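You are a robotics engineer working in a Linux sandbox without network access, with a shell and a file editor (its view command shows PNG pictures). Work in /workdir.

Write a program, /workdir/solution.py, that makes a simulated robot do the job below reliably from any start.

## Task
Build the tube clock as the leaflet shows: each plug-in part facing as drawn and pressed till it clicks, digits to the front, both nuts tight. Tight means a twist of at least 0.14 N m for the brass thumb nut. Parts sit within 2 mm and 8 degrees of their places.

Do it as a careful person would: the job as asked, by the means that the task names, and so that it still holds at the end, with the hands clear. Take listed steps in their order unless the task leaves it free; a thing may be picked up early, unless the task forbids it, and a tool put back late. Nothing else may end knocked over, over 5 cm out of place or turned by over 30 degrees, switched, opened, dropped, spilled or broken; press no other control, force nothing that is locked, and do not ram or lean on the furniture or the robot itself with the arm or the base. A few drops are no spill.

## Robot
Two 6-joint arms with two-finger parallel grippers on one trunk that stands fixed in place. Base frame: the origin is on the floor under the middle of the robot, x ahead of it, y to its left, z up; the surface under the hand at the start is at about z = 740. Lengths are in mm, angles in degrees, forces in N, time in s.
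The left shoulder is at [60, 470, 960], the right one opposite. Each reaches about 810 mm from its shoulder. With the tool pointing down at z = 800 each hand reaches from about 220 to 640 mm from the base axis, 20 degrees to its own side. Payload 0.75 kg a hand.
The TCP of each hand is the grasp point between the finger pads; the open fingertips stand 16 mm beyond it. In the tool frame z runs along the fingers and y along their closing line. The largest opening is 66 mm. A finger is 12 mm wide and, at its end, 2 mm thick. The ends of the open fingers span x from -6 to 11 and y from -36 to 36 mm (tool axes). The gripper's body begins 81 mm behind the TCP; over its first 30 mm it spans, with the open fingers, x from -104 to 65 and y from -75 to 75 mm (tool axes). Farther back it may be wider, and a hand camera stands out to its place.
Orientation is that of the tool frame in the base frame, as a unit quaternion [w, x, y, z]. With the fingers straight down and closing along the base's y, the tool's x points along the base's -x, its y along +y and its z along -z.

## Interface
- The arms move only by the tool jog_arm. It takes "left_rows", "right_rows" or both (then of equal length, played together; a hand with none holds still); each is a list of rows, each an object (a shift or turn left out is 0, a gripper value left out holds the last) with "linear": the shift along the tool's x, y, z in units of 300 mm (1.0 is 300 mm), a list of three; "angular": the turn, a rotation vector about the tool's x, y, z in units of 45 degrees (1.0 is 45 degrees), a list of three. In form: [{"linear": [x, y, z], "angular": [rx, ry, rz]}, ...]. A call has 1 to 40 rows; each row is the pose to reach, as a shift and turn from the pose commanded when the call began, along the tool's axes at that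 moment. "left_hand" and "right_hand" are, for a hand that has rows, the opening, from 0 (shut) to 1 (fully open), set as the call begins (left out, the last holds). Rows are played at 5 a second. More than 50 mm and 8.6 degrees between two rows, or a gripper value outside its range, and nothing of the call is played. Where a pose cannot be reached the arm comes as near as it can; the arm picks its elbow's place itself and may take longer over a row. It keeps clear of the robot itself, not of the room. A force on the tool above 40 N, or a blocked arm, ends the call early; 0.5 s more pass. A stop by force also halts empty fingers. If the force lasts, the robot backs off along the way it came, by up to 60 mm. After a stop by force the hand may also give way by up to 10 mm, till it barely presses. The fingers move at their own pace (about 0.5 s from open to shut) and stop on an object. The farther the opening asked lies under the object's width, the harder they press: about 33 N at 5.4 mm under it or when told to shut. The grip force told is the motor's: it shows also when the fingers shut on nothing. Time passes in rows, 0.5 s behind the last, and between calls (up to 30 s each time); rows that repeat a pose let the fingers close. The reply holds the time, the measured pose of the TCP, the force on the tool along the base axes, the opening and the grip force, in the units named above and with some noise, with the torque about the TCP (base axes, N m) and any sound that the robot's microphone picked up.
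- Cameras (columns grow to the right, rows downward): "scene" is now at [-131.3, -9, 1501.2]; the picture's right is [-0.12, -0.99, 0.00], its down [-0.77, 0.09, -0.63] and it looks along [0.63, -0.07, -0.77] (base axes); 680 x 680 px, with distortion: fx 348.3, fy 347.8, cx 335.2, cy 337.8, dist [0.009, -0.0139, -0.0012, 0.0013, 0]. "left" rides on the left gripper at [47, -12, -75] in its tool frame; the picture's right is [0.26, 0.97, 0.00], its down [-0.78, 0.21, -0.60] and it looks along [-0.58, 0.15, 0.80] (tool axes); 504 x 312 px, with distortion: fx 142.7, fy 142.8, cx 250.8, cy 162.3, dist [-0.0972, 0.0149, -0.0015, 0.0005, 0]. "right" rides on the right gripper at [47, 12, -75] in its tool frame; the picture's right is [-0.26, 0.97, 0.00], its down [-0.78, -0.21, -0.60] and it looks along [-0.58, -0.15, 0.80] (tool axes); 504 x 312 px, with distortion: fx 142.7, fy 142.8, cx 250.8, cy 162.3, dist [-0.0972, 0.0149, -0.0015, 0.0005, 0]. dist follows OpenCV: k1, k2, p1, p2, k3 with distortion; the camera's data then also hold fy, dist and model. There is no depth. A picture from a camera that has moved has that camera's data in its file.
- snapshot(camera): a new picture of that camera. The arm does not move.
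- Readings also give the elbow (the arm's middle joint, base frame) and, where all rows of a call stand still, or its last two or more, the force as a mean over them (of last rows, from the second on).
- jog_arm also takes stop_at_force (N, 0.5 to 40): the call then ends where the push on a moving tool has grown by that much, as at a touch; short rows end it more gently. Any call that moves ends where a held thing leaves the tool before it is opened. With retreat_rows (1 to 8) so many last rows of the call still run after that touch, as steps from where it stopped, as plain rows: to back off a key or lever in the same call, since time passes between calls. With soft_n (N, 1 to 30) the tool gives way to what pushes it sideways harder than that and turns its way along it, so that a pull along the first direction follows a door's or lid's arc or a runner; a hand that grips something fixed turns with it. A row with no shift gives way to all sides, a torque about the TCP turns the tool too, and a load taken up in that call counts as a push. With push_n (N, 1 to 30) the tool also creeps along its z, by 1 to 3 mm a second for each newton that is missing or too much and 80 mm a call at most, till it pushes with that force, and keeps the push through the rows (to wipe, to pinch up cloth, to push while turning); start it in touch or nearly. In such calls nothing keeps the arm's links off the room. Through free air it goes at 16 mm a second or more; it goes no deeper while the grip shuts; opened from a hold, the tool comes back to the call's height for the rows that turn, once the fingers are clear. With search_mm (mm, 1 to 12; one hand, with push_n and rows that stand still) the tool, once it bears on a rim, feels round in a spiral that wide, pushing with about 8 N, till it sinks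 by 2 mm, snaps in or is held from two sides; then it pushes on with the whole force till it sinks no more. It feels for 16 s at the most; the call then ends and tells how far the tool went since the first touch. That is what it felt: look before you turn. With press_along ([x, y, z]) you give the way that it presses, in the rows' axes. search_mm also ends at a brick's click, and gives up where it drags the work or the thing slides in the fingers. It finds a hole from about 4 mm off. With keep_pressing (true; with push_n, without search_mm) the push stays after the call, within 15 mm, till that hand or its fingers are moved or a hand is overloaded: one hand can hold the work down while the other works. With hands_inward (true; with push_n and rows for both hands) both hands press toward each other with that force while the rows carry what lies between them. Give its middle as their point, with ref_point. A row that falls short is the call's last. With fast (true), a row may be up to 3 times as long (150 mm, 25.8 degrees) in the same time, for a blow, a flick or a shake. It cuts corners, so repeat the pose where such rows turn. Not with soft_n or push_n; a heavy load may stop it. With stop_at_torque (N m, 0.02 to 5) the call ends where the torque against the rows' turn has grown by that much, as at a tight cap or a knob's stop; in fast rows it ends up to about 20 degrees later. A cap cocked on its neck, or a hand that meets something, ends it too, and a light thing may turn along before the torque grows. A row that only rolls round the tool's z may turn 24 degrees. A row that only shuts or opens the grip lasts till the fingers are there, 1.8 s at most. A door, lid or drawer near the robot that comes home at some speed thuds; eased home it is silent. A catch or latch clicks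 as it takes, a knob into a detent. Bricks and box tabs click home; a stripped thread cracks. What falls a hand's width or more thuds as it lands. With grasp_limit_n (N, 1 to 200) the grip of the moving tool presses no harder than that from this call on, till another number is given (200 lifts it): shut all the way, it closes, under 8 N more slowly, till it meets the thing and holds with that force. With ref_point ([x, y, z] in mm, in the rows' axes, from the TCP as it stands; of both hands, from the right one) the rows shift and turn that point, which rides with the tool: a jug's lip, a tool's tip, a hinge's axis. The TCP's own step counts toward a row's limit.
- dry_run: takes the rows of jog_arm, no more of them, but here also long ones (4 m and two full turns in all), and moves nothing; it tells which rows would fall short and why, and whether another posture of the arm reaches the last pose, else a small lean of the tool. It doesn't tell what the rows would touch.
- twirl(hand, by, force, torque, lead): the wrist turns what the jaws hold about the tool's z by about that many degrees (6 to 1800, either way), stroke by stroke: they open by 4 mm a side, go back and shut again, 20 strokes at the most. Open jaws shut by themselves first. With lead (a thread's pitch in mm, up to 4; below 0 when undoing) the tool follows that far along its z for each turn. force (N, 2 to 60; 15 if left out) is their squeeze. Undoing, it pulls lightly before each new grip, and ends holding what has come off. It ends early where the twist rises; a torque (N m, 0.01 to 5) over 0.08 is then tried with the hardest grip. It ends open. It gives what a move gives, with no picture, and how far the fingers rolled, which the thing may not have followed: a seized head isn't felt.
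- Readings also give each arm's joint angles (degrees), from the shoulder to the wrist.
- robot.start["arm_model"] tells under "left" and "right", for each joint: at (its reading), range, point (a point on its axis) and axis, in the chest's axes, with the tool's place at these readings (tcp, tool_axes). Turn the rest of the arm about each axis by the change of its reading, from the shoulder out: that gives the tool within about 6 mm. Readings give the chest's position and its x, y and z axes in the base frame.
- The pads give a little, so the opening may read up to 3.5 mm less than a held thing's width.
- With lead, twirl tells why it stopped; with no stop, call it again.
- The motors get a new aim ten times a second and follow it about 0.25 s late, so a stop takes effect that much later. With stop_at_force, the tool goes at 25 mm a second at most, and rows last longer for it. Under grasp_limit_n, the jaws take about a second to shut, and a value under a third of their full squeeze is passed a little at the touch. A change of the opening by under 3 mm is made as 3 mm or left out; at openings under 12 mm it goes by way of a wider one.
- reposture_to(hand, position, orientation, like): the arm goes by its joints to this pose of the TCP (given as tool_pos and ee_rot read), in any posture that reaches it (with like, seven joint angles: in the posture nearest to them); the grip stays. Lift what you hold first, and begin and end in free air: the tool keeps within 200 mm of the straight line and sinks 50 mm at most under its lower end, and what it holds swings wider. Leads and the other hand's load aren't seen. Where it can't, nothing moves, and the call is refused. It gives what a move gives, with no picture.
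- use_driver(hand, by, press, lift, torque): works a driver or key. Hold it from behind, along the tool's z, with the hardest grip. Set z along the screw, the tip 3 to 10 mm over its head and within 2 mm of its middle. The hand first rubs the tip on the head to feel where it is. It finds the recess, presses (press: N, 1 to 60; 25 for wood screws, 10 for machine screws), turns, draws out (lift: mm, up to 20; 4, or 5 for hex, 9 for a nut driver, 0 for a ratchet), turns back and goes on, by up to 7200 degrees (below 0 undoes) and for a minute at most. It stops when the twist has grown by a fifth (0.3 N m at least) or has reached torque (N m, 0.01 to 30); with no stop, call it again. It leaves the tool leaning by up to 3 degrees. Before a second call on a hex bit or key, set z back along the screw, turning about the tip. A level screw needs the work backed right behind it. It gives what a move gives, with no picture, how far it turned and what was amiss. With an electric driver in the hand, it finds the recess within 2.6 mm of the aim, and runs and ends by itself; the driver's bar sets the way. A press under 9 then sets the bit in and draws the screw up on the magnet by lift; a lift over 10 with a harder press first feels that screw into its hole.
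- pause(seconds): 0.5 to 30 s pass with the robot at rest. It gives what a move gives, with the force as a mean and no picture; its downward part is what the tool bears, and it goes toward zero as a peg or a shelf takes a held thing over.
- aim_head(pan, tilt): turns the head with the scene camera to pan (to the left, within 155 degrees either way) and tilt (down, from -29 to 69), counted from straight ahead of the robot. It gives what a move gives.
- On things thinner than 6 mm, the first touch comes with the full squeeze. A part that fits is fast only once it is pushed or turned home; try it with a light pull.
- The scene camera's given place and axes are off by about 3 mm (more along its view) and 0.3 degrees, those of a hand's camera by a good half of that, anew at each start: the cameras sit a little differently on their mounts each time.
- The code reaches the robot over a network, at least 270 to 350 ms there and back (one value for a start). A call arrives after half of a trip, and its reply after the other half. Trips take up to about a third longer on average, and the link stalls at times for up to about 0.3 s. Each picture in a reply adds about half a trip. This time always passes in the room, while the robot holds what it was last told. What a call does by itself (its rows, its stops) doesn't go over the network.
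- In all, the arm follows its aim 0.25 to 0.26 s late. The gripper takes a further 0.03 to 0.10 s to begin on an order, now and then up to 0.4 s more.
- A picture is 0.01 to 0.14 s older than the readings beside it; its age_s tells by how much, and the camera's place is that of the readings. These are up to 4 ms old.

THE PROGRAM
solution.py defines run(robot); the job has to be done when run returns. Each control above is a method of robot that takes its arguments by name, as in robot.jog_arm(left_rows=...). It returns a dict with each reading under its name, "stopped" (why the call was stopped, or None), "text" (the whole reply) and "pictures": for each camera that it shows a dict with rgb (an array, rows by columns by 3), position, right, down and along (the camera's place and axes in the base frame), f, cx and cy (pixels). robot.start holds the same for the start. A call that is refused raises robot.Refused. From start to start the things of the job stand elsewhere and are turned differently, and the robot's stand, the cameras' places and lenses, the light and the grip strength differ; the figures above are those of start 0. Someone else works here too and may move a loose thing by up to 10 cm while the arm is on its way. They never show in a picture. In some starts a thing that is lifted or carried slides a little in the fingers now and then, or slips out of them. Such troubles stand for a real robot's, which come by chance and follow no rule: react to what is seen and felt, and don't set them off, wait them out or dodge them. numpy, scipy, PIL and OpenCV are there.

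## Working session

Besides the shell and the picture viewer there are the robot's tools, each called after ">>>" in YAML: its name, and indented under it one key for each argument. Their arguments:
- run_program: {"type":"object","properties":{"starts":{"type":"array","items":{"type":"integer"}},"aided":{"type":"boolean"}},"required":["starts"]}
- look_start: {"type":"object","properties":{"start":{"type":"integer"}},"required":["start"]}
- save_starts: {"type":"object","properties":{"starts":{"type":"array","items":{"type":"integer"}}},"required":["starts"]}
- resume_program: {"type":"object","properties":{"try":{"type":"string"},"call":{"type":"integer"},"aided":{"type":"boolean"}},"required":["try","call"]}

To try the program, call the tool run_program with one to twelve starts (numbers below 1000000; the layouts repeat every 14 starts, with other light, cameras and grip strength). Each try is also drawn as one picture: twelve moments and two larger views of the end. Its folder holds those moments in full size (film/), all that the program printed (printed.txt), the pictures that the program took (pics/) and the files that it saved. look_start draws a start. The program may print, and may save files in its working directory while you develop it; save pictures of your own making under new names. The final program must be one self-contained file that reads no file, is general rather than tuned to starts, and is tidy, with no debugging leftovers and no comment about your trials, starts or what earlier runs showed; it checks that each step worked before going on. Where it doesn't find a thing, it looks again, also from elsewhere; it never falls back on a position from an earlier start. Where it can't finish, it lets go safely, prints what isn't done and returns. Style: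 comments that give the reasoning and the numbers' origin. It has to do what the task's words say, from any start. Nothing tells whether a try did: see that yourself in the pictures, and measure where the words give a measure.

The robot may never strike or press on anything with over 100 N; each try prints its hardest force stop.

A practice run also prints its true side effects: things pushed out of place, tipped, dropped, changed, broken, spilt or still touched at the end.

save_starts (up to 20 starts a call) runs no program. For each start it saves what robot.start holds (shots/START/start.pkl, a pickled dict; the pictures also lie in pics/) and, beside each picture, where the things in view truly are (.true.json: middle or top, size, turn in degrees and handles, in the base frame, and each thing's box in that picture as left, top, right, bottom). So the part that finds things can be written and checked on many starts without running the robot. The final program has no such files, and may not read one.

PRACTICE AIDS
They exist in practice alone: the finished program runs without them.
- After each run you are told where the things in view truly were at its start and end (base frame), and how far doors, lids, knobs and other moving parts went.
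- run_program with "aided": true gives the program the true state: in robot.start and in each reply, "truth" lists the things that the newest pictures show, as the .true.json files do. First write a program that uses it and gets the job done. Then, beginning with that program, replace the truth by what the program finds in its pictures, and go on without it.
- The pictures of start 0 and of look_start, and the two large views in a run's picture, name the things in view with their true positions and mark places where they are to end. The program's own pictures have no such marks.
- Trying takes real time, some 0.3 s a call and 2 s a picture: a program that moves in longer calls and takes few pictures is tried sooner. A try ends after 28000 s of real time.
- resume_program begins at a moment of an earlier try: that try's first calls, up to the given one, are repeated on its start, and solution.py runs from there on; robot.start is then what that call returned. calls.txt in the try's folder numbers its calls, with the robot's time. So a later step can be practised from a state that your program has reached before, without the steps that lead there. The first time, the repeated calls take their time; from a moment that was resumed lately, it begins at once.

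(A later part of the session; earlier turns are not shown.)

```bash
cd /workdir && cat src/82_handling.py
```

```text
# ----------------------------------------------------------------------------
# Handling: taking, letting down into openings, and letting go.
# ----------------------------------------------------------------------------

# Where a part is aimed in one try after another, in units of its play: twice at the middle, then round it.
PECKS = 1.4 * np.array([(0, 0), (0, 0), (1, 0), (-1, 0), (0, 1), (0, -1), (0, 0), (2, 0), (-2, 0), (1, 1), (-1, -1),
                        (1, -1), (-1, 1), (0, 0)])


class Mouth:
    """An opening or a stud of the base or the rack, as the pose there of a part whose foot just meets it."""

    def __init__(self, bench, holder, seat, height, play):
        self.bench, self.holder, self.play = bench, holder, play
        self.place, self.aside = pose((*seat[:2, 3], height), seat), (0, 0)

    @property
    def frame(self):
        return getattr(self.bench, self.holder) @ shifted(self.place, (*self.aside, 0))

    def tool(self, arm, above):
        return shifted(self.frame, above * Z) @ inv(arm.hold)

    def feet(self, arm, tool):
        return carry(inv(self.frame) @ tool @ arm.hold, arm.held.kind.feet) - arm.held.kind.feet

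    def depth(self, arm):
        """How far the held part is in; the plate counts by the hole that is held up most."""
        return -self.feet(arm, arm.tool)[:, 2].max()


class Handling(Looking):
    def take(self, thing, goals, rough=False):
        """Takes a thing with a grip that serves for one of the goals.  Gives the arm and that goal, or None."""
        for _ in range(4):
            choice = plan(self.ready(), thing, goals, self.bench.boxes(thing), rough)
            if choice is None:
                return None
            arm, grip, goal = choice
            if self.approach(arm, thing, grip):
                self.close_on(arm, thing, grip)
                arm.move(raised(arm, arm.tool, 15), pace=5, free=False)
                arm.move(raised(arm, arm.tool, 15), pace=8)
                self.check_hold(arm)
                return arm, goal
        raise Trouble(f"no steady view of the {thing.kind.name}")

    def approach(self, arm, thing, grip):
        """Brings the open fingers over a thing, looking twice.  Tells whether the grip still serves."""
        planned = thing.frame
        # The last look is taken with the fingertips just above the thing.
        close = pose(Z * (6 + thing.kind.size[-1] - carry(grip.tool, TIP)[2]) / grip.tool[2, 2])
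        arm.grip(grip.opening)
        self.go(arm, thing.frame @ grip.tool @ pose(-50 * Z))
        for span in (30, 8):
            self.see_loose(arm, thing, span)
            tool = thing.frame @ grip.tool
            if (abs(gap(thing.frame, planned)[5]) > 12 or arm.leeway(tool) < 0
                    or room_cost(tool, grip.opening, self.bench.boxes(thing), 0) == np.inf):
                return False
            arm.settle(tool @ close, 1.2, 1 if span > 8 else 2)
        return True

    def feel_table(self, arm, thing, grip):
        """Lets the open fingertips down on the table beside a part.

        Far from the base the arm's height is some 3 mm off, and the pictures' error lies along their line of sight.
        """
        tool, sight = thing.frame @ grip.tool, thing.frame[:3, 3] - (arm.tool @ arm.mount)[:3, 3]
        arm.move(tool, shifted(tool, Z * (thing.frame[2, 3] - 6 - carry(tool, PAD)[:, 2].min())), pace=4, free=False)
        felt = carry(arm.tool, PAD)[:, 2].min()
        thing.frame = shifted(thing.frame, sight * np.clip(felt - thing.frame[2, 3], -5, 3) / sight[2])

    def close_on(self, arm, thing, grip):
        name = thing.kind.name
        if name in TIP_HEIGHTS and name != "tube" and not thing.perched:
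            self.feel_table(arm, thing, grip)
        tool = thing.frame @ grip.tool
        arm.move(tool, pace=4, free=False)
        # Closing shakes the joints loose and the hand may sink, which matters where the pads have only 4 mm to hold.
        for attempt in range(4):
            if attempt:
                arm.grip(grip.opening)
            arm.settle(tool, 0.9, 3, height=1.5)
            before = arm.tool
            arm.grip(0)
            if max(abs(frame[2, 3] - tool[2, 3]) for frame in (before, arm.tool)) < (2.5 if name in DEEP_GRIPS else 1.2):
                break
        # The pads give by 3.5 mm at most.
        if not -4.5 < arm.opening - grip.width < 2:
            self.let_go(arm, max(grip.opening - arm.opening, 3))
            self.put_by(thing)
            raise Trouble(f"the {name} is not square between the fingers")
        arm.held, arm.grasp, arm.emptied, arm.hold = thing, grip, False, inv(arm.tool) @ thing.frame
        # The pads have drawn the thing to their middle.
        arm.hold[1, 3] = inv(grip.tool)[1, 3]
        if thing in self.bench.loose:
            self.bench.loose.remove(thing)
        self.see_gripped(arm)

    def let_go(self, arm, gape=8):
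        arm.ease()
        arm.grip(min(arm.opening + gape, WIDEST))
        arm.held = None
        arm.move(arm.tool @ pose(-14 * Z), pace=4, free=False)
        arm.move(arm.tool @ pose(-36 * Z), pace=12)

    def hover(self, arm, mouth):
        """Brings the held part just over a mouth."""
        self.go(arm, mouth.tool(arm, 25))
        for above in (8, 3.5):
            self.see_both(arm, mouth.holder)
            arm.move(mouth.tool(arm, above), pace=6)

    def lift_off(self, arm, mouth):
        if mouth.depth(arm) > -1.2:
            arm.ease()
            arm.move(shifted(arm.tool, Z * (mouth.depth(arm) + 3.5)), pace=3, free=False)

    def pecks(self, arm, mouth):
        """Shifts a mouth's aim from try to try, with a new picture before every other one."""
        for count, aside in enumerate(PECKS):
            if count and count % 2 == 0:
                self.lift_off(arm, mouth)
                self.see_both(arm, mouth.holder)
            mouth.aside = aside * mouth.play
            yield count
        raise Trouble(f"the {arm.held.kind.name} does not go into its place")

    def land(self, arm, mouth, depth):
        """Lets the held part down by that depth below a mouth.  Gives how far it got.

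        The joints stick and slip by a millimetre, so the hand tries poses in the air till one of them is right.
        """
        self.lift_off(arm, mouth)
        for tries in range(14):
            above = -mouth.depth(arm)
            miss = np.linalg.norm(mouth.feet(arm, arm.tool_at(arm.dipped(arm.joints, above)))[:, :2], axis=1).max()
            if miss < mouth.play * (1 + 0.08 * tries) and 1.2 < above < 6:
                break
            goal = arm.joints_for(mouth.tool(arm, 0))
            arm.follow([arm.dipped(goal, -above if 2 < above < 5 else -3.5)], free=above > 1.2)
        self.check_hold(arm)
        arm.dip(depth - mouth.depth(arm))
        arm.pushed = True
        return mouth.depth(arm)

    def lower(self, arm, mouth, depth):
        """Takes the held part on down by steps, as long as it follows.  A step that is blocked pushes with 7 N."""
        while mouth.depth(arm) < depth - 1.5:
            goal = min(mouth.depth(arm) + 7, depth + 1)
            arm.move(mouth.tool(arm, -goal), pace=3, free=False)
            self.check_hold(arm)
            if goal > depth or mouth.depth(arm) < goal - 4:
                break

    def insert(self, arm, mouth, depth):
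        """Takes the held part into a hole or over a stud, and on to that depth."""
        self.hover(arm, mouth)
        for _ in self.pecks(arm, mouth):
            if self.land(arm, mouth, 4) > 1.5:
                self.lower(arm, mouth, min(depth, 6.5))
                # A part that stands on the edge may have slid up in the fingers instead.
                self.see_both(arm, mouth.holder)
                if mouth.depth(arm) > min(0.5 * depth, 3.2):
                    return self.lower(arm, mouth, depth)

    def set_down(self, arm, goal):
        """Lowers the held thing on to a level place, 3 mm farther than it should go, or a tube into the rack."""
        bench, thing = self.bench, arm.held
        if thing.kind.name == "tube":
            mouth = Mouth(bench, "rack", inv(bench.rack) @ goal, RACK_TOP, 0.5)
            self.insert(arm, mouth, RACK_TOP - RACK_FLOOR)
            goal = shifted(mouth.frame, Z * (RACK_FLOOR - RACK_TOP))
        else:
            self.go(arm, shifted(goal @ inv(arm.hold), 18 * Z))
            arm.settle(shifted(goal @ inv(arm.hold), 14 * Z), 1.0, 2)
            self.check_hold(arm)
            arm.move(shifted(goal @ inv(arm.hold), -3 * Z), pace=3, free=False)
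        thing.frame = upright(arm.tool @ arm.hold, goal[2, 3])
        if thing.kind.name == "base":
            bench.base = thing.frame
        else:
            bench.loose.append(thing)
        self.let_go(arm, 14)

    def spare_places(self, thing, avoid):
        """Goals for a part: on the open table with room round them and within easy reach, or the rack's free holes."""
        bench = self.bench
        if thing.kind.name == "tube":
            holes = [bench.rack @ level(x, y, RACK_FLOOR) for x, y in HOLES]
            return [(0.02 * apart(hole, pose(self.nearest(hole).shoulder)), hole @ level(0, 0, 0, yaw)) for hole in holes
                    for yaw in ALL_ROUND if all(apart(hole, other.frame) > 15 for other in bench.loose if other is not thing)]
        boxes = bench.boxes(thing) + [(avoid, (130, 55, 20))] + [(pose(place), (12, 10)) for place in bench.clutter]
        places = [np.array([x, y, TABLE]) for x in range(290, 521, 25) for y in range(-375, 276, 25)]
        places = [place for place in places if room_around(place[None] + 5 * Z, boxes) > 38
                  and min(norm((place - arm.shoulder)[:2]) for arm in self.ready()) < 540]
        places.sort(key=lambda place: norm(place - thing.frame[:3, 3]))
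        return [(0.01 * norm(place - thing.frame[:3, 3]), level(*place, yaw)) for place in places[:12] for yaw in ALL_ROUND[::2]]

    def shift(self, thing, avoid):
        """Takes a part to a free place where it is easy to get at."""
        taken = self.take(thing, self.spare_places(thing, avoid), rough=True)
        if taken is None:
            self.put_by(thing)
            raise Trouble(f"the {thing.kind.name} is out of reach")
        self.set_down(*taken)

    def put_back(self, arm):
        """Sets the held thing down on a free place, or else where it came from."""
        bench, thing = self.bench, arm.held
        if thing.kind.name != "base":
            shot = next(self.head_pictures())
            bench.find_base(shot)
            bench.find_rack(shot)
        goals, boxes = [] if thing.kind.large else self.spare_places(thing, bench.base), bench.boxes(thing)
        goals = [(cost + reach_cost(arm, goal @ inv(arm.hold), 20), goal) for cost, goal in goals + [(20, thing.frame)]]
        goals = [(cost + room_cost(goal @ inv(arm.hold), arm.opening + 14, boxes, 0), goal)
                 for cost, goal in sorted(goals, key=first_of)[:30] if cost < np.inf]
        self.set_down(arm, min(goals + [(1e3, thing.frame)], key=first_of)[1])

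    def clear_hands(self):
        """Gets both hands empty and up from the work."""
        for arm in self.arms:
            if arm.held in self.bench.mounted:
                self.let_go(arm, 14)
            elif not arm.parked:
                arm.ease()
                arm.move(raised(arm, arm.tool, 40), pace=6, free=False)
            self.check_hold(arm)
            if arm.held is not None:
                self.put_back(arm)
```

```bash
cd /workdir && cat src/85_steps.py src/90_run.py dev/g.py dev/x.py dev/common.py dev/show.py
```

```text
# ----------------------------------------------------------------------------
# The job.
# ----------------------------------------------------------------------------

# Where the base is built on: across the robot, digits toward it, near enough for both arms to reach all of it.
WORK_PLACE = (300.0, -20.0, -90.0)
# How nearly a part is aimed: about the play between it and its socket, hole or stud.
PLAY = {"sleeve": 0.6, "plate": 0.45, "nut": 0.6, "tube": 0.8}


class Job(Handling):
    def prepare(self):
        """Calibrates the arms and brings the base to where both can work on it."""
        first = self.nearest(self.bench.base)
        if first not in self.ready():
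            self.learn_arms((first, VIEWS))
        if apart(self.bench.base, level(*WORK_PLACE[:2], 0)) > 90 or abs(wrap(yaw_of(self.bench.base) - WORK_PLACE[2])) > 12:
            self.place_base()
            self.survey()
        self.learn_arms(*((arm, VIEWS[3:6] if arm in self.ready() else VIEWS) for arm in (first, self.other(first))))

    def place_base(self):
        bench = self.bench

        def in_the_way(place):
            return [thing for thing in bench.loose
                    if room_around(carry(thing.frame, thing.cloud()), [(place, (110, 35, 50))]) < 18]

        def cost(place):
            off = gap(place, level(*WORK_PLACE[:2], TABLE, WORK_PLACE[2]))
            return 0.2 * abs(off[0]) + 0.15 * abs(off[1]) + 0.2 * abs(off[5]) + 12 * len(in_the_way(place))

        x, y, yaw = WORK_PLACE
        place = min((level(x + dx, y + dy, TABLE, yaw + turned) for dx in range(0, 61, 15) for dy in range(-40, 61, 20)
                     for turned in (0, -10, 10)), key=cost)
        for thing in in_the_way(place):
            self.shift(thing, place)
        taken = self.take(Thing(KINDS["base"], upright(bench.base, TABLE)), [(0, place)])
        if taken is None:
            raise Trouble("the base is out of reach")
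        self.see_held(taken[0], taken[0].look())
        self.set_down(*taken)

    def fetch(self, name):
        """Takes up a part of this kind.  Gives the arm and the part's pose on the base."""
        bench = self.bench
        if not bench.of_kind(name):
            self.hunt(name)
        # The near row of tubes goes first, as it hides the far one.
        thing = min(bench.of_kind(name), key=lambda thing: (not thing.perched, thing.frame[0, 3]))
        for _ in range(3):
            if thing in bench.racked():
                self.face_tube(thing)
            base = upright(bench.base, TABLE)
            taken = self.take(thing, [(self.seat_cost(name, seat), base @ seat @ level(0, 0, 0, yaw))
                                      for seat in bench.wanted(name) for yaw in (ALL_ROUND if thing.kind.round else [0])])
            if taken is not None:
                return taken[0], inv(base) @ taken[1]
            self.shift(thing, base)
        raise Trouble(f"no grip for the {name}")

    def seat_cost(self, name, seat):
        """A tube's seat beside another tube suits few grips, so it is filled as soon as one does."""
        beside = any(thing.kind.name == "tube" and apart(thing.frame, seat) < 30 for thing in self.bench.mounted)
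        return 4.0 if name == "tube" and not beside else 0.0

    def book(self, thing, seat, height):
        thing.frame = pose((*seat[:2, 3], height))
        self.bench.mounted.append(thing)

    def push_home(self, arm, at, forces):
        """Presses harder and harder till the click."""
        for force in forces:
            if "snap" in self.link.heard:
                break
            arm.press(-Z * force, at)
        return "snap" in self.link.heard

    def set_module(self, arm, seat):
        """Sets a module into its socket, where it stands 2 mm lower than on the rim."""
        socket, rim = Mouth(self.bench, "base", seat, RIM, 0.4), Mouth(self.bench, "base", shifted(seat, 2.5 * Y), RIM, 1.0)
        self.hover(arm, rim)
        # Pictures leave the module's height in doubt along their line of sight, so it is felt on the rim first.
        higher = np.clip(self.land(arm, rim, 4), -2.5, 3.0)
        frame = arm.tool @ arm.hold
        sight = frame[:3, 3] - (arm.tool @ arm.mount)[:3, 3]
        arm.hold = arm.taken = inv(arm.tool) @ shifted(frame, sight * higher / sight[2])
        for _ in self.pecks(arm, socket):
            self.land(arm, socket, 3)
            # The socket rubs; more than 5 N would tip a module that stands on the rim.
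            arm.press(-4 * Z, TIP)
            # Fingertips that end low on the module meet the rim before it is down.
            if socket.depth(arm) > np.clip(carry(inv(arm.hold), PAD)[:, 2].min() - 0.8, 0.8, 1.5):
                return

    def set_tube(self, arm, seat):
        """Takes a tube through its hole in the plate and into the ring under that."""
        self.insert(arm, Mouth(self.bench, "base", seat, PLATE_TOP, PLAY["tube"]), PLATE_TOP - RIM)
        ring = Mouth(self.bench, "base", seat, RING_TOP, 0.5)
        for count in self.pecks(arm, ring):
            if count:
                self.land(arm, ring, 4)
            arm.press(-8 * Z, TIP)
            if ring.depth(arm) > 2.3:
                return

    def plug_in(self, arm, seat):
        """Sets a module or a tube into its socket and presses it till it clicks."""
        bench, thing, self.link.heard = self.bench, arm.held, ""
        tube = thing.kind.name == "tube"
        (self.set_tube if tube else self.set_module)(arm, seat)
        if self.push_home(arm, TIP, (16, 21) if tube else (10,)):
            self.book(thing, seat, SEATED)
            return self.let_go(arm)
        # The fingers cannot follow a module into its socket, so the last push comes from above.
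        thing.frame = bench.base @ shifted(seat, Z)
        bench.loose.append(thing)
        self.let_go(arm)
        self.press_on(arm, carry(seat, Z * thing.kind.size[-1]), (8, 15, 21, 28))
        if "snap" not in self.link.heard:
            raise Trouble(f"the {thing.kind.name} does not click home")
        bench.loose.remove(thing)
        self.book(thing, seat, SEATED)

    def press_on(self, arm, point, forces):
        """Presses with the shut fingertips on a point of the clock."""
        arm.grip(0)
        self.see_base(arm, arm.look())
        axes = (inv(self.bench.base) @ arm.tool)[:3, :3]
        tool = self.bench.base @ Grip(point[:2], axes, point[2], point[2] + 3, 0, 0, 0).tool
        arm.move(shifted(tool, 8 * Z), pace=10)
        arm.settle(shifted(tool, 6 * Z), 0.8, 3)
        arm.move(shifted(tool, -2 * Z), pace=3, free=False)
        self.push_home(arm, TIP, forces)
        arm.ease()
        arm.move(arm.tool @ pose(-40 * Z), pace=8, free=False)

    def slip_on(self, arm, seat):
        """Lets a sleeve, the plate or a nut down over the studs.  A nut stops where its thread begins."""
        thing = arm.held
        rest = NUT_LOOSE if thing.kind.name == "nut" else seat[2, 3]
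        self.insert(arm, Mouth(self.bench, "base", seat, STUD, PLAY[thing.kind.name]), STUD - rest)
        self.book(thing, seat, rest)
        self.let_go(arm, 16)

    def bed_plate(self, arm, plate):
        """The plate may hang askew on a stud; a light push beside that stud lets it drop."""
        for _ in range(3):
            holes = carry(self.see_mounted(arm, plate)[1], plate.kind.feet)
            high = holes[holes[:, 2].argmax()]
            if high[2] < PLATE_SEAT + 2.5:
                return
            self.link.heard = ""
            self.press_on(arm, np.array([0.85 * high[0], 12, PLATE_TOP]), (3,))
        raise Trouble("the plate does not lie flat on the sleeves")

    def mount(self, name):
        arm, seat = self.fetch(name)
        thing = arm.held
        if name in PLUGS or name == "tube":
            self.plug_in(arm, seat)
        else:
            self.slip_on(arm, seat)
        if name == "plate":
            self.bed_plate(arm, thing)
        print(f"{name}: in place")

    def nuts(self):
        return [thing for thing in self.bench.mounted if thing.kind.name == "nut"]

    def grip_nut(self, nut, spin, aside=0.0):
        """Grips a nut from straight above at a spin of the wrist, so many mm off the wrist's axis."""
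        arm = self.nearest(self.bench.base @ nut.frame)

        def tool():
            at = carry(self.bench.base, nut.frame[:3, 3])
            return pose(at + 19 * Z, pointing(arm.outward(at) - spin)) @ pose(-aside * X) @ pose((*arm.bend[:2, 3], 0))

        if norm(gap(arm.tool, tool())[:3]) > 20:
            arm.grip(34)
            self.go(arm, shifted(tool(), 22 * Z))
        else:
            arm.move(shifted(tool(), 4 * Z))
        self.see_base(arm, arm.look())
        arm.move(tool(), pace=4, free=False)
        arm.settle(tool(), 0.8, 2)
        arm.grip(0)
        if abs(arm.opening - 19.5) > 2.5:
            if arm.opening < 10 and not nut.snug:
                self.bench.mounted.remove(nut)
            self.let_go(arm, 34 - arm.opening)
            raise Trouble("the nut is not between the fingers")
        arm.held, arm.emptied, arm.hold = nut, False, inv(arm.tool) @ self.bench.base @ nut.frame
        return arm

    def run_down(self, nut):
        """Turns a nut down by strokes of the wrist till it meets the plate.  A stroke fills one call's 40 rows."""
        for _ in range(12):
            arm = self.grip_nut(nut, -150)
            stroke = [arm.joints + angle * WRIST for angle in np.arange(1, 40) * 7.7]
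            nut.snug = "torque" in str(arm.follow(stroke, hold=0, free=False, stop_at_torque=0.06)["stopped"])
            arm.ease()
            arm.grip(34)
            arm.held = None
            # The thread's pitch is 0.75 mm.
            nut.frame[2, 3] = max(nut.frame[2, 3] - 0.75 * (arm.joints[5] - stroke[0][5]) / 360, NUT_SEAT)
            if nut.snug:
                return arm.move(arm.tool @ pose(-40 * Z), pace=8)
        raise Trouble("the nut does not come down")

    def hold_clock(self, nut, heading):
        """Holds the clock by a nut, with the hand leaning away from the other one."""
        bench = self.bench
        arm, grip = self.nearest(bench.base @ nut.frame), Grip((0, 0), pointing(heading, 35), 2.5, 13, 21, 14, 0)
        arm.grip(grip.opening)
        self.go(arm, pose((bench.base @ nut.frame)[:3, 3]) @ grip.tool @ pose(-25 * Z))
        self.see_base(arm, arm.look())
        tool = pose((bench.base @ nut.frame)[:3, 3]) @ grip.tool
        arm.move(tool, pace=4, free=False)
        arm.settle(tool, 0.8, 2)
        arm.grip(0)
        arm.held, arm.emptied, arm.hold = nut, False, inv(grip.tool)
        return arm

    def tighten(self, nut, far_nut):
        """Tightens a nut while the other hand holds the clock by the other one; the base alone turns at 0.16 N m."""
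        place, far = (self.bench.base @ thing.frame for thing in (nut, far_nut))
        heading = heading_of((place - far)[:3, 3])
        helper = self.hold_clock(far_nut, heading)
        # The hand's short side, the camera's, faces the other hand as far as the wrist's range allows.
        arm = self.grip_nut(nut, np.clip(wrap(self.nearest(place).outward(place[:3, 3]) - heading) - 40, -165, 85), 1.5)
        twists = []
        while len(twists) < 16 and sum(twists[-2:]) < 2 * 0.25:
            arm.play([arm.order + 5 * WRIST] * 4)
            twists.append(arm.torque[2])
        self.let_go(arm, 14)
        self.let_go(helper, 14)
        reached = np.convolve(twists, (0.5, 0.5)).max()
        nut.snug, nut.tight = reached > 0.11, reached > 0.15
        if not nut.tight:
            raise Trouble("the nut slips in the fingers" if nut.snug else "the nut is not down yet")
        nut.frame[2, 3] = NUT_SEAT
        print(f"nut: tight at {reached:.2f} N m")

    def build(self):
        """Does what is left of the leaflet's steps, in their order."""
        self.survey()
        if len(self.ready()) < 2:
            self.prepare()
        for name, _ in STEPS:
            while True:
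                # A nut is run down at once, as it lies loose on its stud.
                for nut in self.nuts():
                    if not nut.snug:
                        self.run_down(nut)
                if not self.bench.wanted(name):
                    break
                self.mount(name)
            if name == "nut":
                for nut, far_nut in (self.nuts(), self.nuts()[::-1]):
                    if not nut.tight:
                        self.tighten(nut, far_nut)
        for arm in self.arms:
            self.park(arm)

    def left_to_do(self):
        left = [f"{len(self.bench.wanted(name))} x {name}" for name, _ in STEPS if self.bench.wanted(name)]
        return left + ["tightening a nut"] * (2 - sum(nut.tight for nut in self.nuts()))


def finish(job):
    """Builds on after each trouble, till the same step has failed six times."""
    failures, left = 0, None
    while failures < 6:
        try:
            if failures:
                job.clear_hands()
            job.build()
            return print("The clock is built.")
        except (Trouble, job.link.robot.Refused) as trouble:
            print(f"Trouble: {trouble}.")
            failures, left = failures + 1 if job.left_to_do() == left else 1, job.left_to_do()
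    try:
        job.clear_hands()
        for arm in job.arms:
            job.park(arm)
    except (Trouble, job.link.robot.Refused) as trouble:
        print(f"Trouble: {trouble}.")
    print("Not done: " + ", ".join(job.left_to_do()) + ".")

# ---- dev harness
import time, pickle, os, sys, types, atexit, traceback, glob, copyreg
np.set_printoptions(suppress=True,precision=1,linewidth=200)
_out=open('out.txt','w'); _T0=time.process_time()
def _f(x):
    if isinstance(x,(float,np.floating)): return round(float(x),2)
    if isinstance(x,np.ndarray): return '['+' '.join(f'{v:.1f}' for v in x.ravel())+']'
    return x
def say(*a): print(*map(_f,a),file=_out,flush=True)
GRIPF={}; SHOTS=[]; MOVES=[]; TRUTH={}; NCALL=[0]; JOB=[None]
NAMES={'base':'clock base','plate':'gold cover plate','rack':'tube rack','chip':'controller chip','red module':'red power module','blue module':'blue timer module','buzzer':'round buzzer','sleeve':'black sleeve','nut':'brass thumb nut','tube':'digit tube'}
_call=Link.call
def _logged(self,name,**kw):
    r=_call(self,name,**kw); NCALL[0]+=1
    if r.get('truth'): TRUTH['last']=r['truth']['things'] if isinstance(r['truth'],dict) else r['truth']
    GRIPF.update({s:r[s+'_grip_force'] for s in ('left','right') if s+'_grip_force' in r})
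    if r.get('heard'): say('   HEARD',r['heard'],NCALL[0])
    extra=[l for l in r['text'].split('\n') if l.split(':')[0] not in r and 'joints allow' not in l and l.strip()]
    if name!='snapshot' and (extra or r['stopped'] or 'push_n' in kw): say('   call',NCALL[0],str(r['stopped'])[:90],str(extra)[:200] if extra else '',*[r[k] for k in r if 'since the first' in k])
    if name=='snapshot' and kw['camera']=='scene': SHOTS.append(dict(tag='scene',side='scene',picture={k:v for k,v in r['pictures']['scene'].items() if k!='rgb'},call=NCALL[0],truth=TRUTH.get('last')))
    return r
Link.call=_logged
_look=Arm.look
def _look2(self):
    s=_look(self)
    SHOTS.append(dict(tag=sys._getframe(1).f_code.co_name,side=self.side,camera=s.camera,joints=self.joints.copy(),opening=self.opening,mount=self.mount.copy(),blur=self.lens.blur,call=NCALL[0],truth=TRUTH.get('last'),held=self.held and (self.held.kind.name,self.hold.copy()),base=JOB[0].bench.base))
    return s
Arm.look=_look2
_learn=Arm.learn
def _learn2(self,short,way,travel):
    MOVES.append((self.side,NCALL[0],self.joints.copy(),short.copy(),way.copy(),travel,self.sag.copy(),self.slack.copy(),self.opening,self.held and self.held.kind.name)); _learn(self,short,way,travel)
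Arm.learn=_learn2
LAST={}
_fit=fit
def fit(*a,**k):
    m=_fit(*a,**k); LAST['m']=m; ALLM.append(m); del ALLM[:-6]; return m
ALLM=[]; SPOTS=[]
_spot=spot
def spot(*a,**k):
    r=_spot(*a,**k); SPOTS.append(r[0]); return r
def vs(name,F):
    c=[t for t in TRUTH.get('last') or [] if t['name']==NAMES[name]]
    if not c: return ''
    h=KINDS[name].size[-1] if name!='base' else 49; mid=carry(F,(0,0,h/2)); t=min(c,key=lambda t:norm(mid-t['centre']))
    d=mid-t['centre']; d[2]=mid[2]-sum(t['foot_top_z'])/2
    return f"err {_f(d)}"+('' if KINDS[name].round else f" {wrap(yaw_of(F)-t['yaw'],180 if name=='rack' else 360):.1f}")+(f" tilt {t['tilt']}" if t.get('tilt') else '')
def hook(cls,name,after=None,before=None):
    f=getattr(cls,name)
    def g(*a,**k):
        c=before(*a,**k) if before else None
        r=f(*a,**k)
        if after: after(r,c,*a,**k)
        return r
    setattr(cls,name,g)
def n_(): return f"#{len(SHOTS)-1}"
hook(Looking,'see_base',lambda r,c,j,arm,shot: (VERB or LAST['m'].score<.6 or norm(gap(j.bench.base,c)[:3])>2.5) and say('   base',n_(),LAST['m'].score,LAST['m'].shown,'moved',gap(j.bench.base,c)[[0,1,2,5]],vs('base',j.bench.base)),lambda j,arm,shot:j.bench.base)
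def _ms(): return ' '.join('%.2f'%m.score for m in ALLM[-4:])
hook(Looking,'see_loose',lambda r,c,j,arm,t,s: say('   loose',n_(),t.kind.name,_ms(),'spot %.2f'%max(SPOTS+[0]),'moved',gap(t.frame,c)[[0,1,5]],vs(t.kind.name,t.frame)),lambda j,arm,t,s:(ALLM.clear(),SPOTS.clear(),t.frame)[2])
hook(Looking,'see_held',lambda r,c,j,arm,shot: say('   held',n_(),r,*(['moved',gap(arm.hold,c)] if arm.hold is not c else []),vs(arm.held.kind.name,arm.tool@arm.hold)),lambda j,arm,shot:arm.hold)
hook(Looking,'survey',lambda r,c,j: say('survey',n_(),'base',vs('base',j.bench.base),'|'.join(t.kind.name[:4]+' '+_vv(t) for t in j.bench.loose if t.kind.name!='tube'),'rack',j.bench.rack is not None and vs('rack',j.bench.rack)))
def _vv(t):
    s=vs(t.kind.name,t.frame); return s.replace('err ','') if s else str(_f(t.frame[:2,3]))
hook(Looking,'hunt',lambda r,c,j,name: say('hunt found',n_(),[_vv(t) for t in j.bench.of_kind(name)]),lambda j,name:say('== hunt',name,NCALL[0]))
hook(Handling,'take',lambda r,c,j,t,*a,**k: r and say('  took',t.kind.name,'open',r[0].opening,'grip',GRIPF[r[0].side],'call',NCALL[0]))
hook(Looking,'face_tube',lambda r,c,j,t: say('  face',n_(),len(SHOTS)-c,'views',LAST['m'].score,vs('tube',t.frame)),lambda j,t:len(SHOTS))
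hook(Arm,'press',lambda r,c,arm,F,*a,**k: say('   press',-F[2],'F',arm.force,'moved',gap(arm.tool,c)[:3],arm.held and 'z %.1f'%((inv(JOB[0].bench.base)@arm.tool@arm.hold)[2,3])),lambda arm,*a,**k:arm.tool)
_play=Arm.play
def _play2(self,*a,**k):
    r=_play(self,*a,**k)
    if sys._getframe(1).f_code.co_name=='tighten': TW.append(self.torque[2])
    return r
Arm.play=_play2; TW=[]
hook(Looking,'see_rack',lambda r,c,j,arm,shot: (VERB or LAST['m'].score<.62) and say('   rack',n_(),LAST['m'].score,LAST['m'].shown,vs('rack',j.bench.rack),'z',j.bench.rack[2,3]-740))
hook(Looking,'learn_arm',lambda r,c,j,arm,v: say('learn',arm.side,len(arm.views),'blur',arm.lens.blur,'mount',arm.mount[:3,3]-arm.told_mount[:3,3],'off',arm.offsets,'stand',arm.stand,vs('base',j.bench.base)))
hook(Looking,'see_mounted',lambda r,c,j,arm,t: say('  mounted',n_(),t.kind.name,r[0],gap(r[1],t.frame),'true',vs(t.kind.name,j.bench.base@t.frame)))
hook(Handling,'land',lambda r,c,j,arm,m,d: say('  land',np.array(m.aside),NCALL[0]-c,'calls depth',r,'at',m.feet(arm,arm.tool)[:,:2]),lambda *a:NCALL[0])
hook(Handling,'lower',lambda r,c,j,arm,m,d: say('  lower',d,'depth',m.depth(arm),'F',arm.force))
hook(Handling,'feel_table',lambda r,c,j,arm,t,g: say('   table',arm.side,t.frame[2,3]-c[2,3],vs(t.kind.name,t.frame)),lambda j,arm,t,g:t.frame)
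hook(Looking,'see_gripped',lambda r,c,j,arm: say('   gripped',n_(),LAST['m'].score,'moved',gap(arm.hold,c)[[0,1,2,5]],'tip',carry(inv(arm.hold),PAD)[:,2].min(),vs(arm.held.kind.name,arm.tool@arm.hold)),lambda j,arm:arm.hold)
def nuts_(): return [(t['foot_top_z'][0],t['yaw']) for t in TRUTH.get('last') or [] if 'nut' in t['name']]
hook(Job,'run_down',lambda r,c,j,*a: say('  down',NCALL[0]-c,'calls',nuts_()),lambda *a:NCALL[0])
hook(Job,'hold_clock',lambda r,c,j,*a: say('  helper',r.opening,nuts_(),[t['yaw'] for t in TRUTH.get('last') or [] if 'clock base' in t['name']]))
hook(Handling,'let_go',lambda r,c,j,*a: TW and (say('   T',*['%.2f'%t for t in TW]),TW.clear()))
def _rec(job):
    say('== recover call',NCALL[0],'last shot',n_(),'last scores',_ms()); say(*[l.strip()[19:] for l in EXC[-1].split('\n') if 'File' in l and not l.endswith('in g')][-5:]); save(job)
hook(Handling,'clear_hands',None,_rec)
EXC=['']
def _ti(self,*a): Exception.__init__(self,*a); EXC.append(''.join(traceback.format_stack()[:-1]))
Trouble.__init__=_ti
hook(Job,'prepare',None,lambda j:save(j))
_plan=plan
def plan(arms,thing,*a,**k):
    r=_plan(arms,thing,*a,**k)
    say('  plan',thing.kind.name,thing.frame[:2,3],yaw_of(thing.frame),*(['none'] if r is None else [r[0].side,'lean %.0f roll %.0f'%tuple(-np.degrees(np.arcsin(r[1].tool[2,:2]))),'w',r[1].width,'to',r[2][:2,3],'leeway',r[0].leeway(thing.frame@r[1].tool),r[0].leeway(r[2]@r[1].tool)])); return r
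_print=print
def print(*a,**k):
    _print(*a,**k)
    if 'file' not in k: _print('>>',*a,'call',NCALL[0],'cpu',round(time.process_time()-_T0),file=_out,flush=True)
VERB=False
def dump(): pickle.dump(SHOTS,open('log.pkl','wb')); pickle.dump(MOVES,open('moves.pkl','wb'))
class _P(pickle.Pickler):
    def persistent_id(self,o):
        if isinstance(o,Kind): return ('kind',o.name)
        if isinstance(o,Lens): return ('lens',[k for k,v in self.lenses.items() if v is o][0],o.blur)
        if o is self.robot: return ('robot',)
def save(job):
    dump()
    with open(f'state{NCALL[0]}.pkl','wb') as f:
        p=_P(f); p.robot=job.link.robot; p.lenses={a.side:a.lens for a in job.arms}|{'scene':job.bench.lens}; p.dump(job)
    if not os.path.exists('lenses.pkl'): pickle.dump({k:dict(rgb=np.zeros((v.height,v.width),bool),f=v.focus[0],fy=v.focus[1],cx=v.middle[0],cy=v.middle[1],dist=v.dist) for k,v in p.lenses.items()},open('lenses.pkl','wb'))
def restore(robot,run,call):
    d=glob.glob(f'/workdir/runs/{run}*/state{call}.pkl')[0]; L=pickle.load(open(os.path.dirname(d)+'/lenses.pkl','rb'))
    class U(pickle.Unpickler):
        def persistent_load(self,i):
            if i[0]=='kind': return KINDS[i[1]]
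            if i[0]=='robot': return robot
            l=Lens(L[i[1]]); l.blur=i[2]; return l
    NCALL[0]=call; return U(open(d,'rb')).load()
hook(Job,'mount',None,lambda j,name:(say('==',name,'call',NCALL[0]),save(j)))
hook(Job,'tighten',None,lambda j,*a:(say('== tighten call',NCALL[0]),save(j)))
hook(Job,'place_base',None,lambda j,*a:(say('== place_base call',NCALL[0]),save(j)))
_m=types.ModuleType('sol'); sys.modules['sol']=_m
for _k,_v in list(globals().items()):
    if isinstance(_v,type) and _v.__module__==__name__: _v.__module__='sol'; setattr(_m,_k,_v)
def run(robot):
    job=JOB[0]=restore(robot,*RESUME) if RESUME else Job(robot)
    try: main(job)
    except Exception: say(*[l for l in traceback.format_exc().split('\n') if 'File' in l and not l.endswith('in g')][-5:],traceback.format_exc().split('\n')[-2]); _print('FAILED')
    finally: dump()
RESUME=None
def main(job): finish(job)
RESUME=None; VERB=False
def main(job):
    job.prepare(); rng=np.random.default_rng(0)
    for name in PLUGS:
        arm,seat=job.fetch(name); thing=arm.held
        job.line_up(arm,seat,21)
        for i,(dx,dy) in enumerate([(0,2.5),(0,0),(0,0),(0,-2.5),(0,0),(.7,0),(-.7,0),(0,.7),(0,-.7),(0,0)]):
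            aim=shifted(seat,(dx,dy,0))
            d=job.land(arm,aim,21,0.4 if abs(dy)<2 else 1,3.0); r=job.relative(arm,seat); d2=0
            if abs(dy)<2: arm.press(-4*Z,(3,0,13)); d2=21-job.foot(arm)
            say('LAND',name,(dx,dy),job.info[0],'depth',d,d2,r[[0,1]],job.relative(arm,seat)[[0,1,3,4,5]],'tip',carry(inv(job.bench.base)@arm.tool,PAD)[:,2].min())
            if i in (0,1,9):
                arm.ease(); job.see_both(arm); say('   seen',job.relative(arm,seat)[[0,1,3,4,5]],job.foot(arm),[(t['foot_top_z'][0]-740,t.get('tilt')) for t in TRUTH['last'] if t['name']==NAMES[name]])
            if i==9: break
            arm.ease()
            arm.follow([arm.dipped(arm.joints,-4-max(d,d2))],free=False)
        job.link.heard=''; job.let_go(arm); thing.frame=seat; say(job.see_mounted(arm,thing)[0])
        try: job.press_on_top(arm,thing.kind,seat)
        except Trouble: say('NO CLICK')
        job.bench.mounted.append(thing); job.see_mounted(arm,thing)
import sys; sys.path.insert(0,'/workdir/dev')
from view import *
import glob,json,os
from scipy.spatial.transform import Rotation
for _f in sorted(glob.glob('/workdir/src/[0-9]*.py')): exec(compile(open(_f).read(),_f,'exec'))
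np.set_printoptions(suppress=True,precision=2,linewidth=200)
def q2R(q): return Rotation.from_quat([q[1],q[2],q[3],q[0]]).as_matrix()
def campose(p):
    u,_,v=np.linalg.svd(np.stack([p['right'],p['down'],p['along']],1)); return pose(p['position'],u@v)
def start(i): return pickle.load(open(f'/workdir/shots/{i}/start.pkl','rb'))
_S3=start(3); LENS={s:Lens(_S3['pictures'][s]) for s in ('left','right')}
def shot_of(d,lens=None):
    lens=lens or LENS[d['side']]
    return Shot(d['rgb'],lens,d['camera'],finger_mask(lens,d['mount'],d['opening']))
def crop(sh,p,r,size=240):
    c=sh.pixels(np.array(p,float)); k=size/(2*r*143/norm(np.array(p)-sh.camera[:3,3]))
    return cv2.warpAffine(sh.image,np.array([[k,0,size/2-k*c[0]],[0,k,size/2-k*c[1]]]),(size,size),flags=cv2.INTER_CUBIC)

def lenses(run):
    d=glob.glob(f'/workdir/runs/{run}*')[0]; L=pickle.load(open(d+'/lenses.pkl','rb')); out={}
    for k,v in L.items():
        if 'rgb' in v: out[k]=Lens(v)
        else: out[k]=Lens.__new__(Lens); out[k].__dict__.update(v)
    return out
def shots(run):
    S=load(run); L=lenses(run)
    for d in S:
        if d['side']!='scene':
            L[d['side']].blur=d['blur']; d['lens']=L[d['side']]
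    return S
def shot_of(d,lens=None):
    lens=lens or d.get('lens') or LENS[d['side']]
    return Shot(d['rgb'],lens,d['camera'],finger_mask(lens,d['mount'],d['opening']))

def state(run,call):
    d=glob.glob(f'/workdir/runs/{run}*')[0]; L=lenses(run); G=globals()
    class U(pickle.Unpickler):
        def find_class(self,m,n): return G[n] if m=='sol' else super().find_class(m,n)
        def persistent_load(self,i):
            if i[0]=='kind': return KINDS[i[1]]
            if i[0]=='robot': return None
            L[i[1]].blur=i[2]; return L[i[1]]
    return U(open(f'{d}/state{call}.pkl','rb')).load()
def states(run): return sorted(int(f.split('state')[-1][:-4]) for f in glob.glob(f'/workdir/runs/{run}*/state*.pkl'))
NAMES={'base':'clock base','plate':'gold cover plate','rack':'tube rack','chip':'controller chip','red module':'red power module','blue module':'blue timer module','buzzer':'round buzzer','sleeve':'black sleeve','nut':'brass thumb nut','tube':'digit tube'}
def true(d,name): return [t for t in d['truth'] or [] if t['name']==NAMES[name]]
def trio(m,k=3): return [up(m.image,k),up(m.drawn,k),up(128+3*m.error,k)]
from common import *
# usage: show.py run cols scale idx...   (crop round the fingertips; scale<=1.5 shows whole pictures)
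S=load(sys.argv[1]); cols=int(sys.argv[2]); k=float(sys.argv[3]); idx=[int(i) for i in sys.argv[4:]] or [i for i in range(len(S)) if S[i]['side']!='scene']
ims=[]
for i in idx:
    d=S[i]
    if d['side']=='scene' or k<=1.5: ims.append(up(d['rgb'],k)); continue
    c=LENS[d['side']].pixels(carry(inv(d['mount']),np.array([4.,0,18])))
    w,h=170,130; x0,y0=int(c[0]-w/2),int(c[1]-h*.55)
    ims.append(up(d['rgb'][y0:y0+h,x0:x0+w],k))
sheet(ims,cols,'/workdir/v/a.png',[f"{i} {S[i]['tag']}" for i in idx])
```

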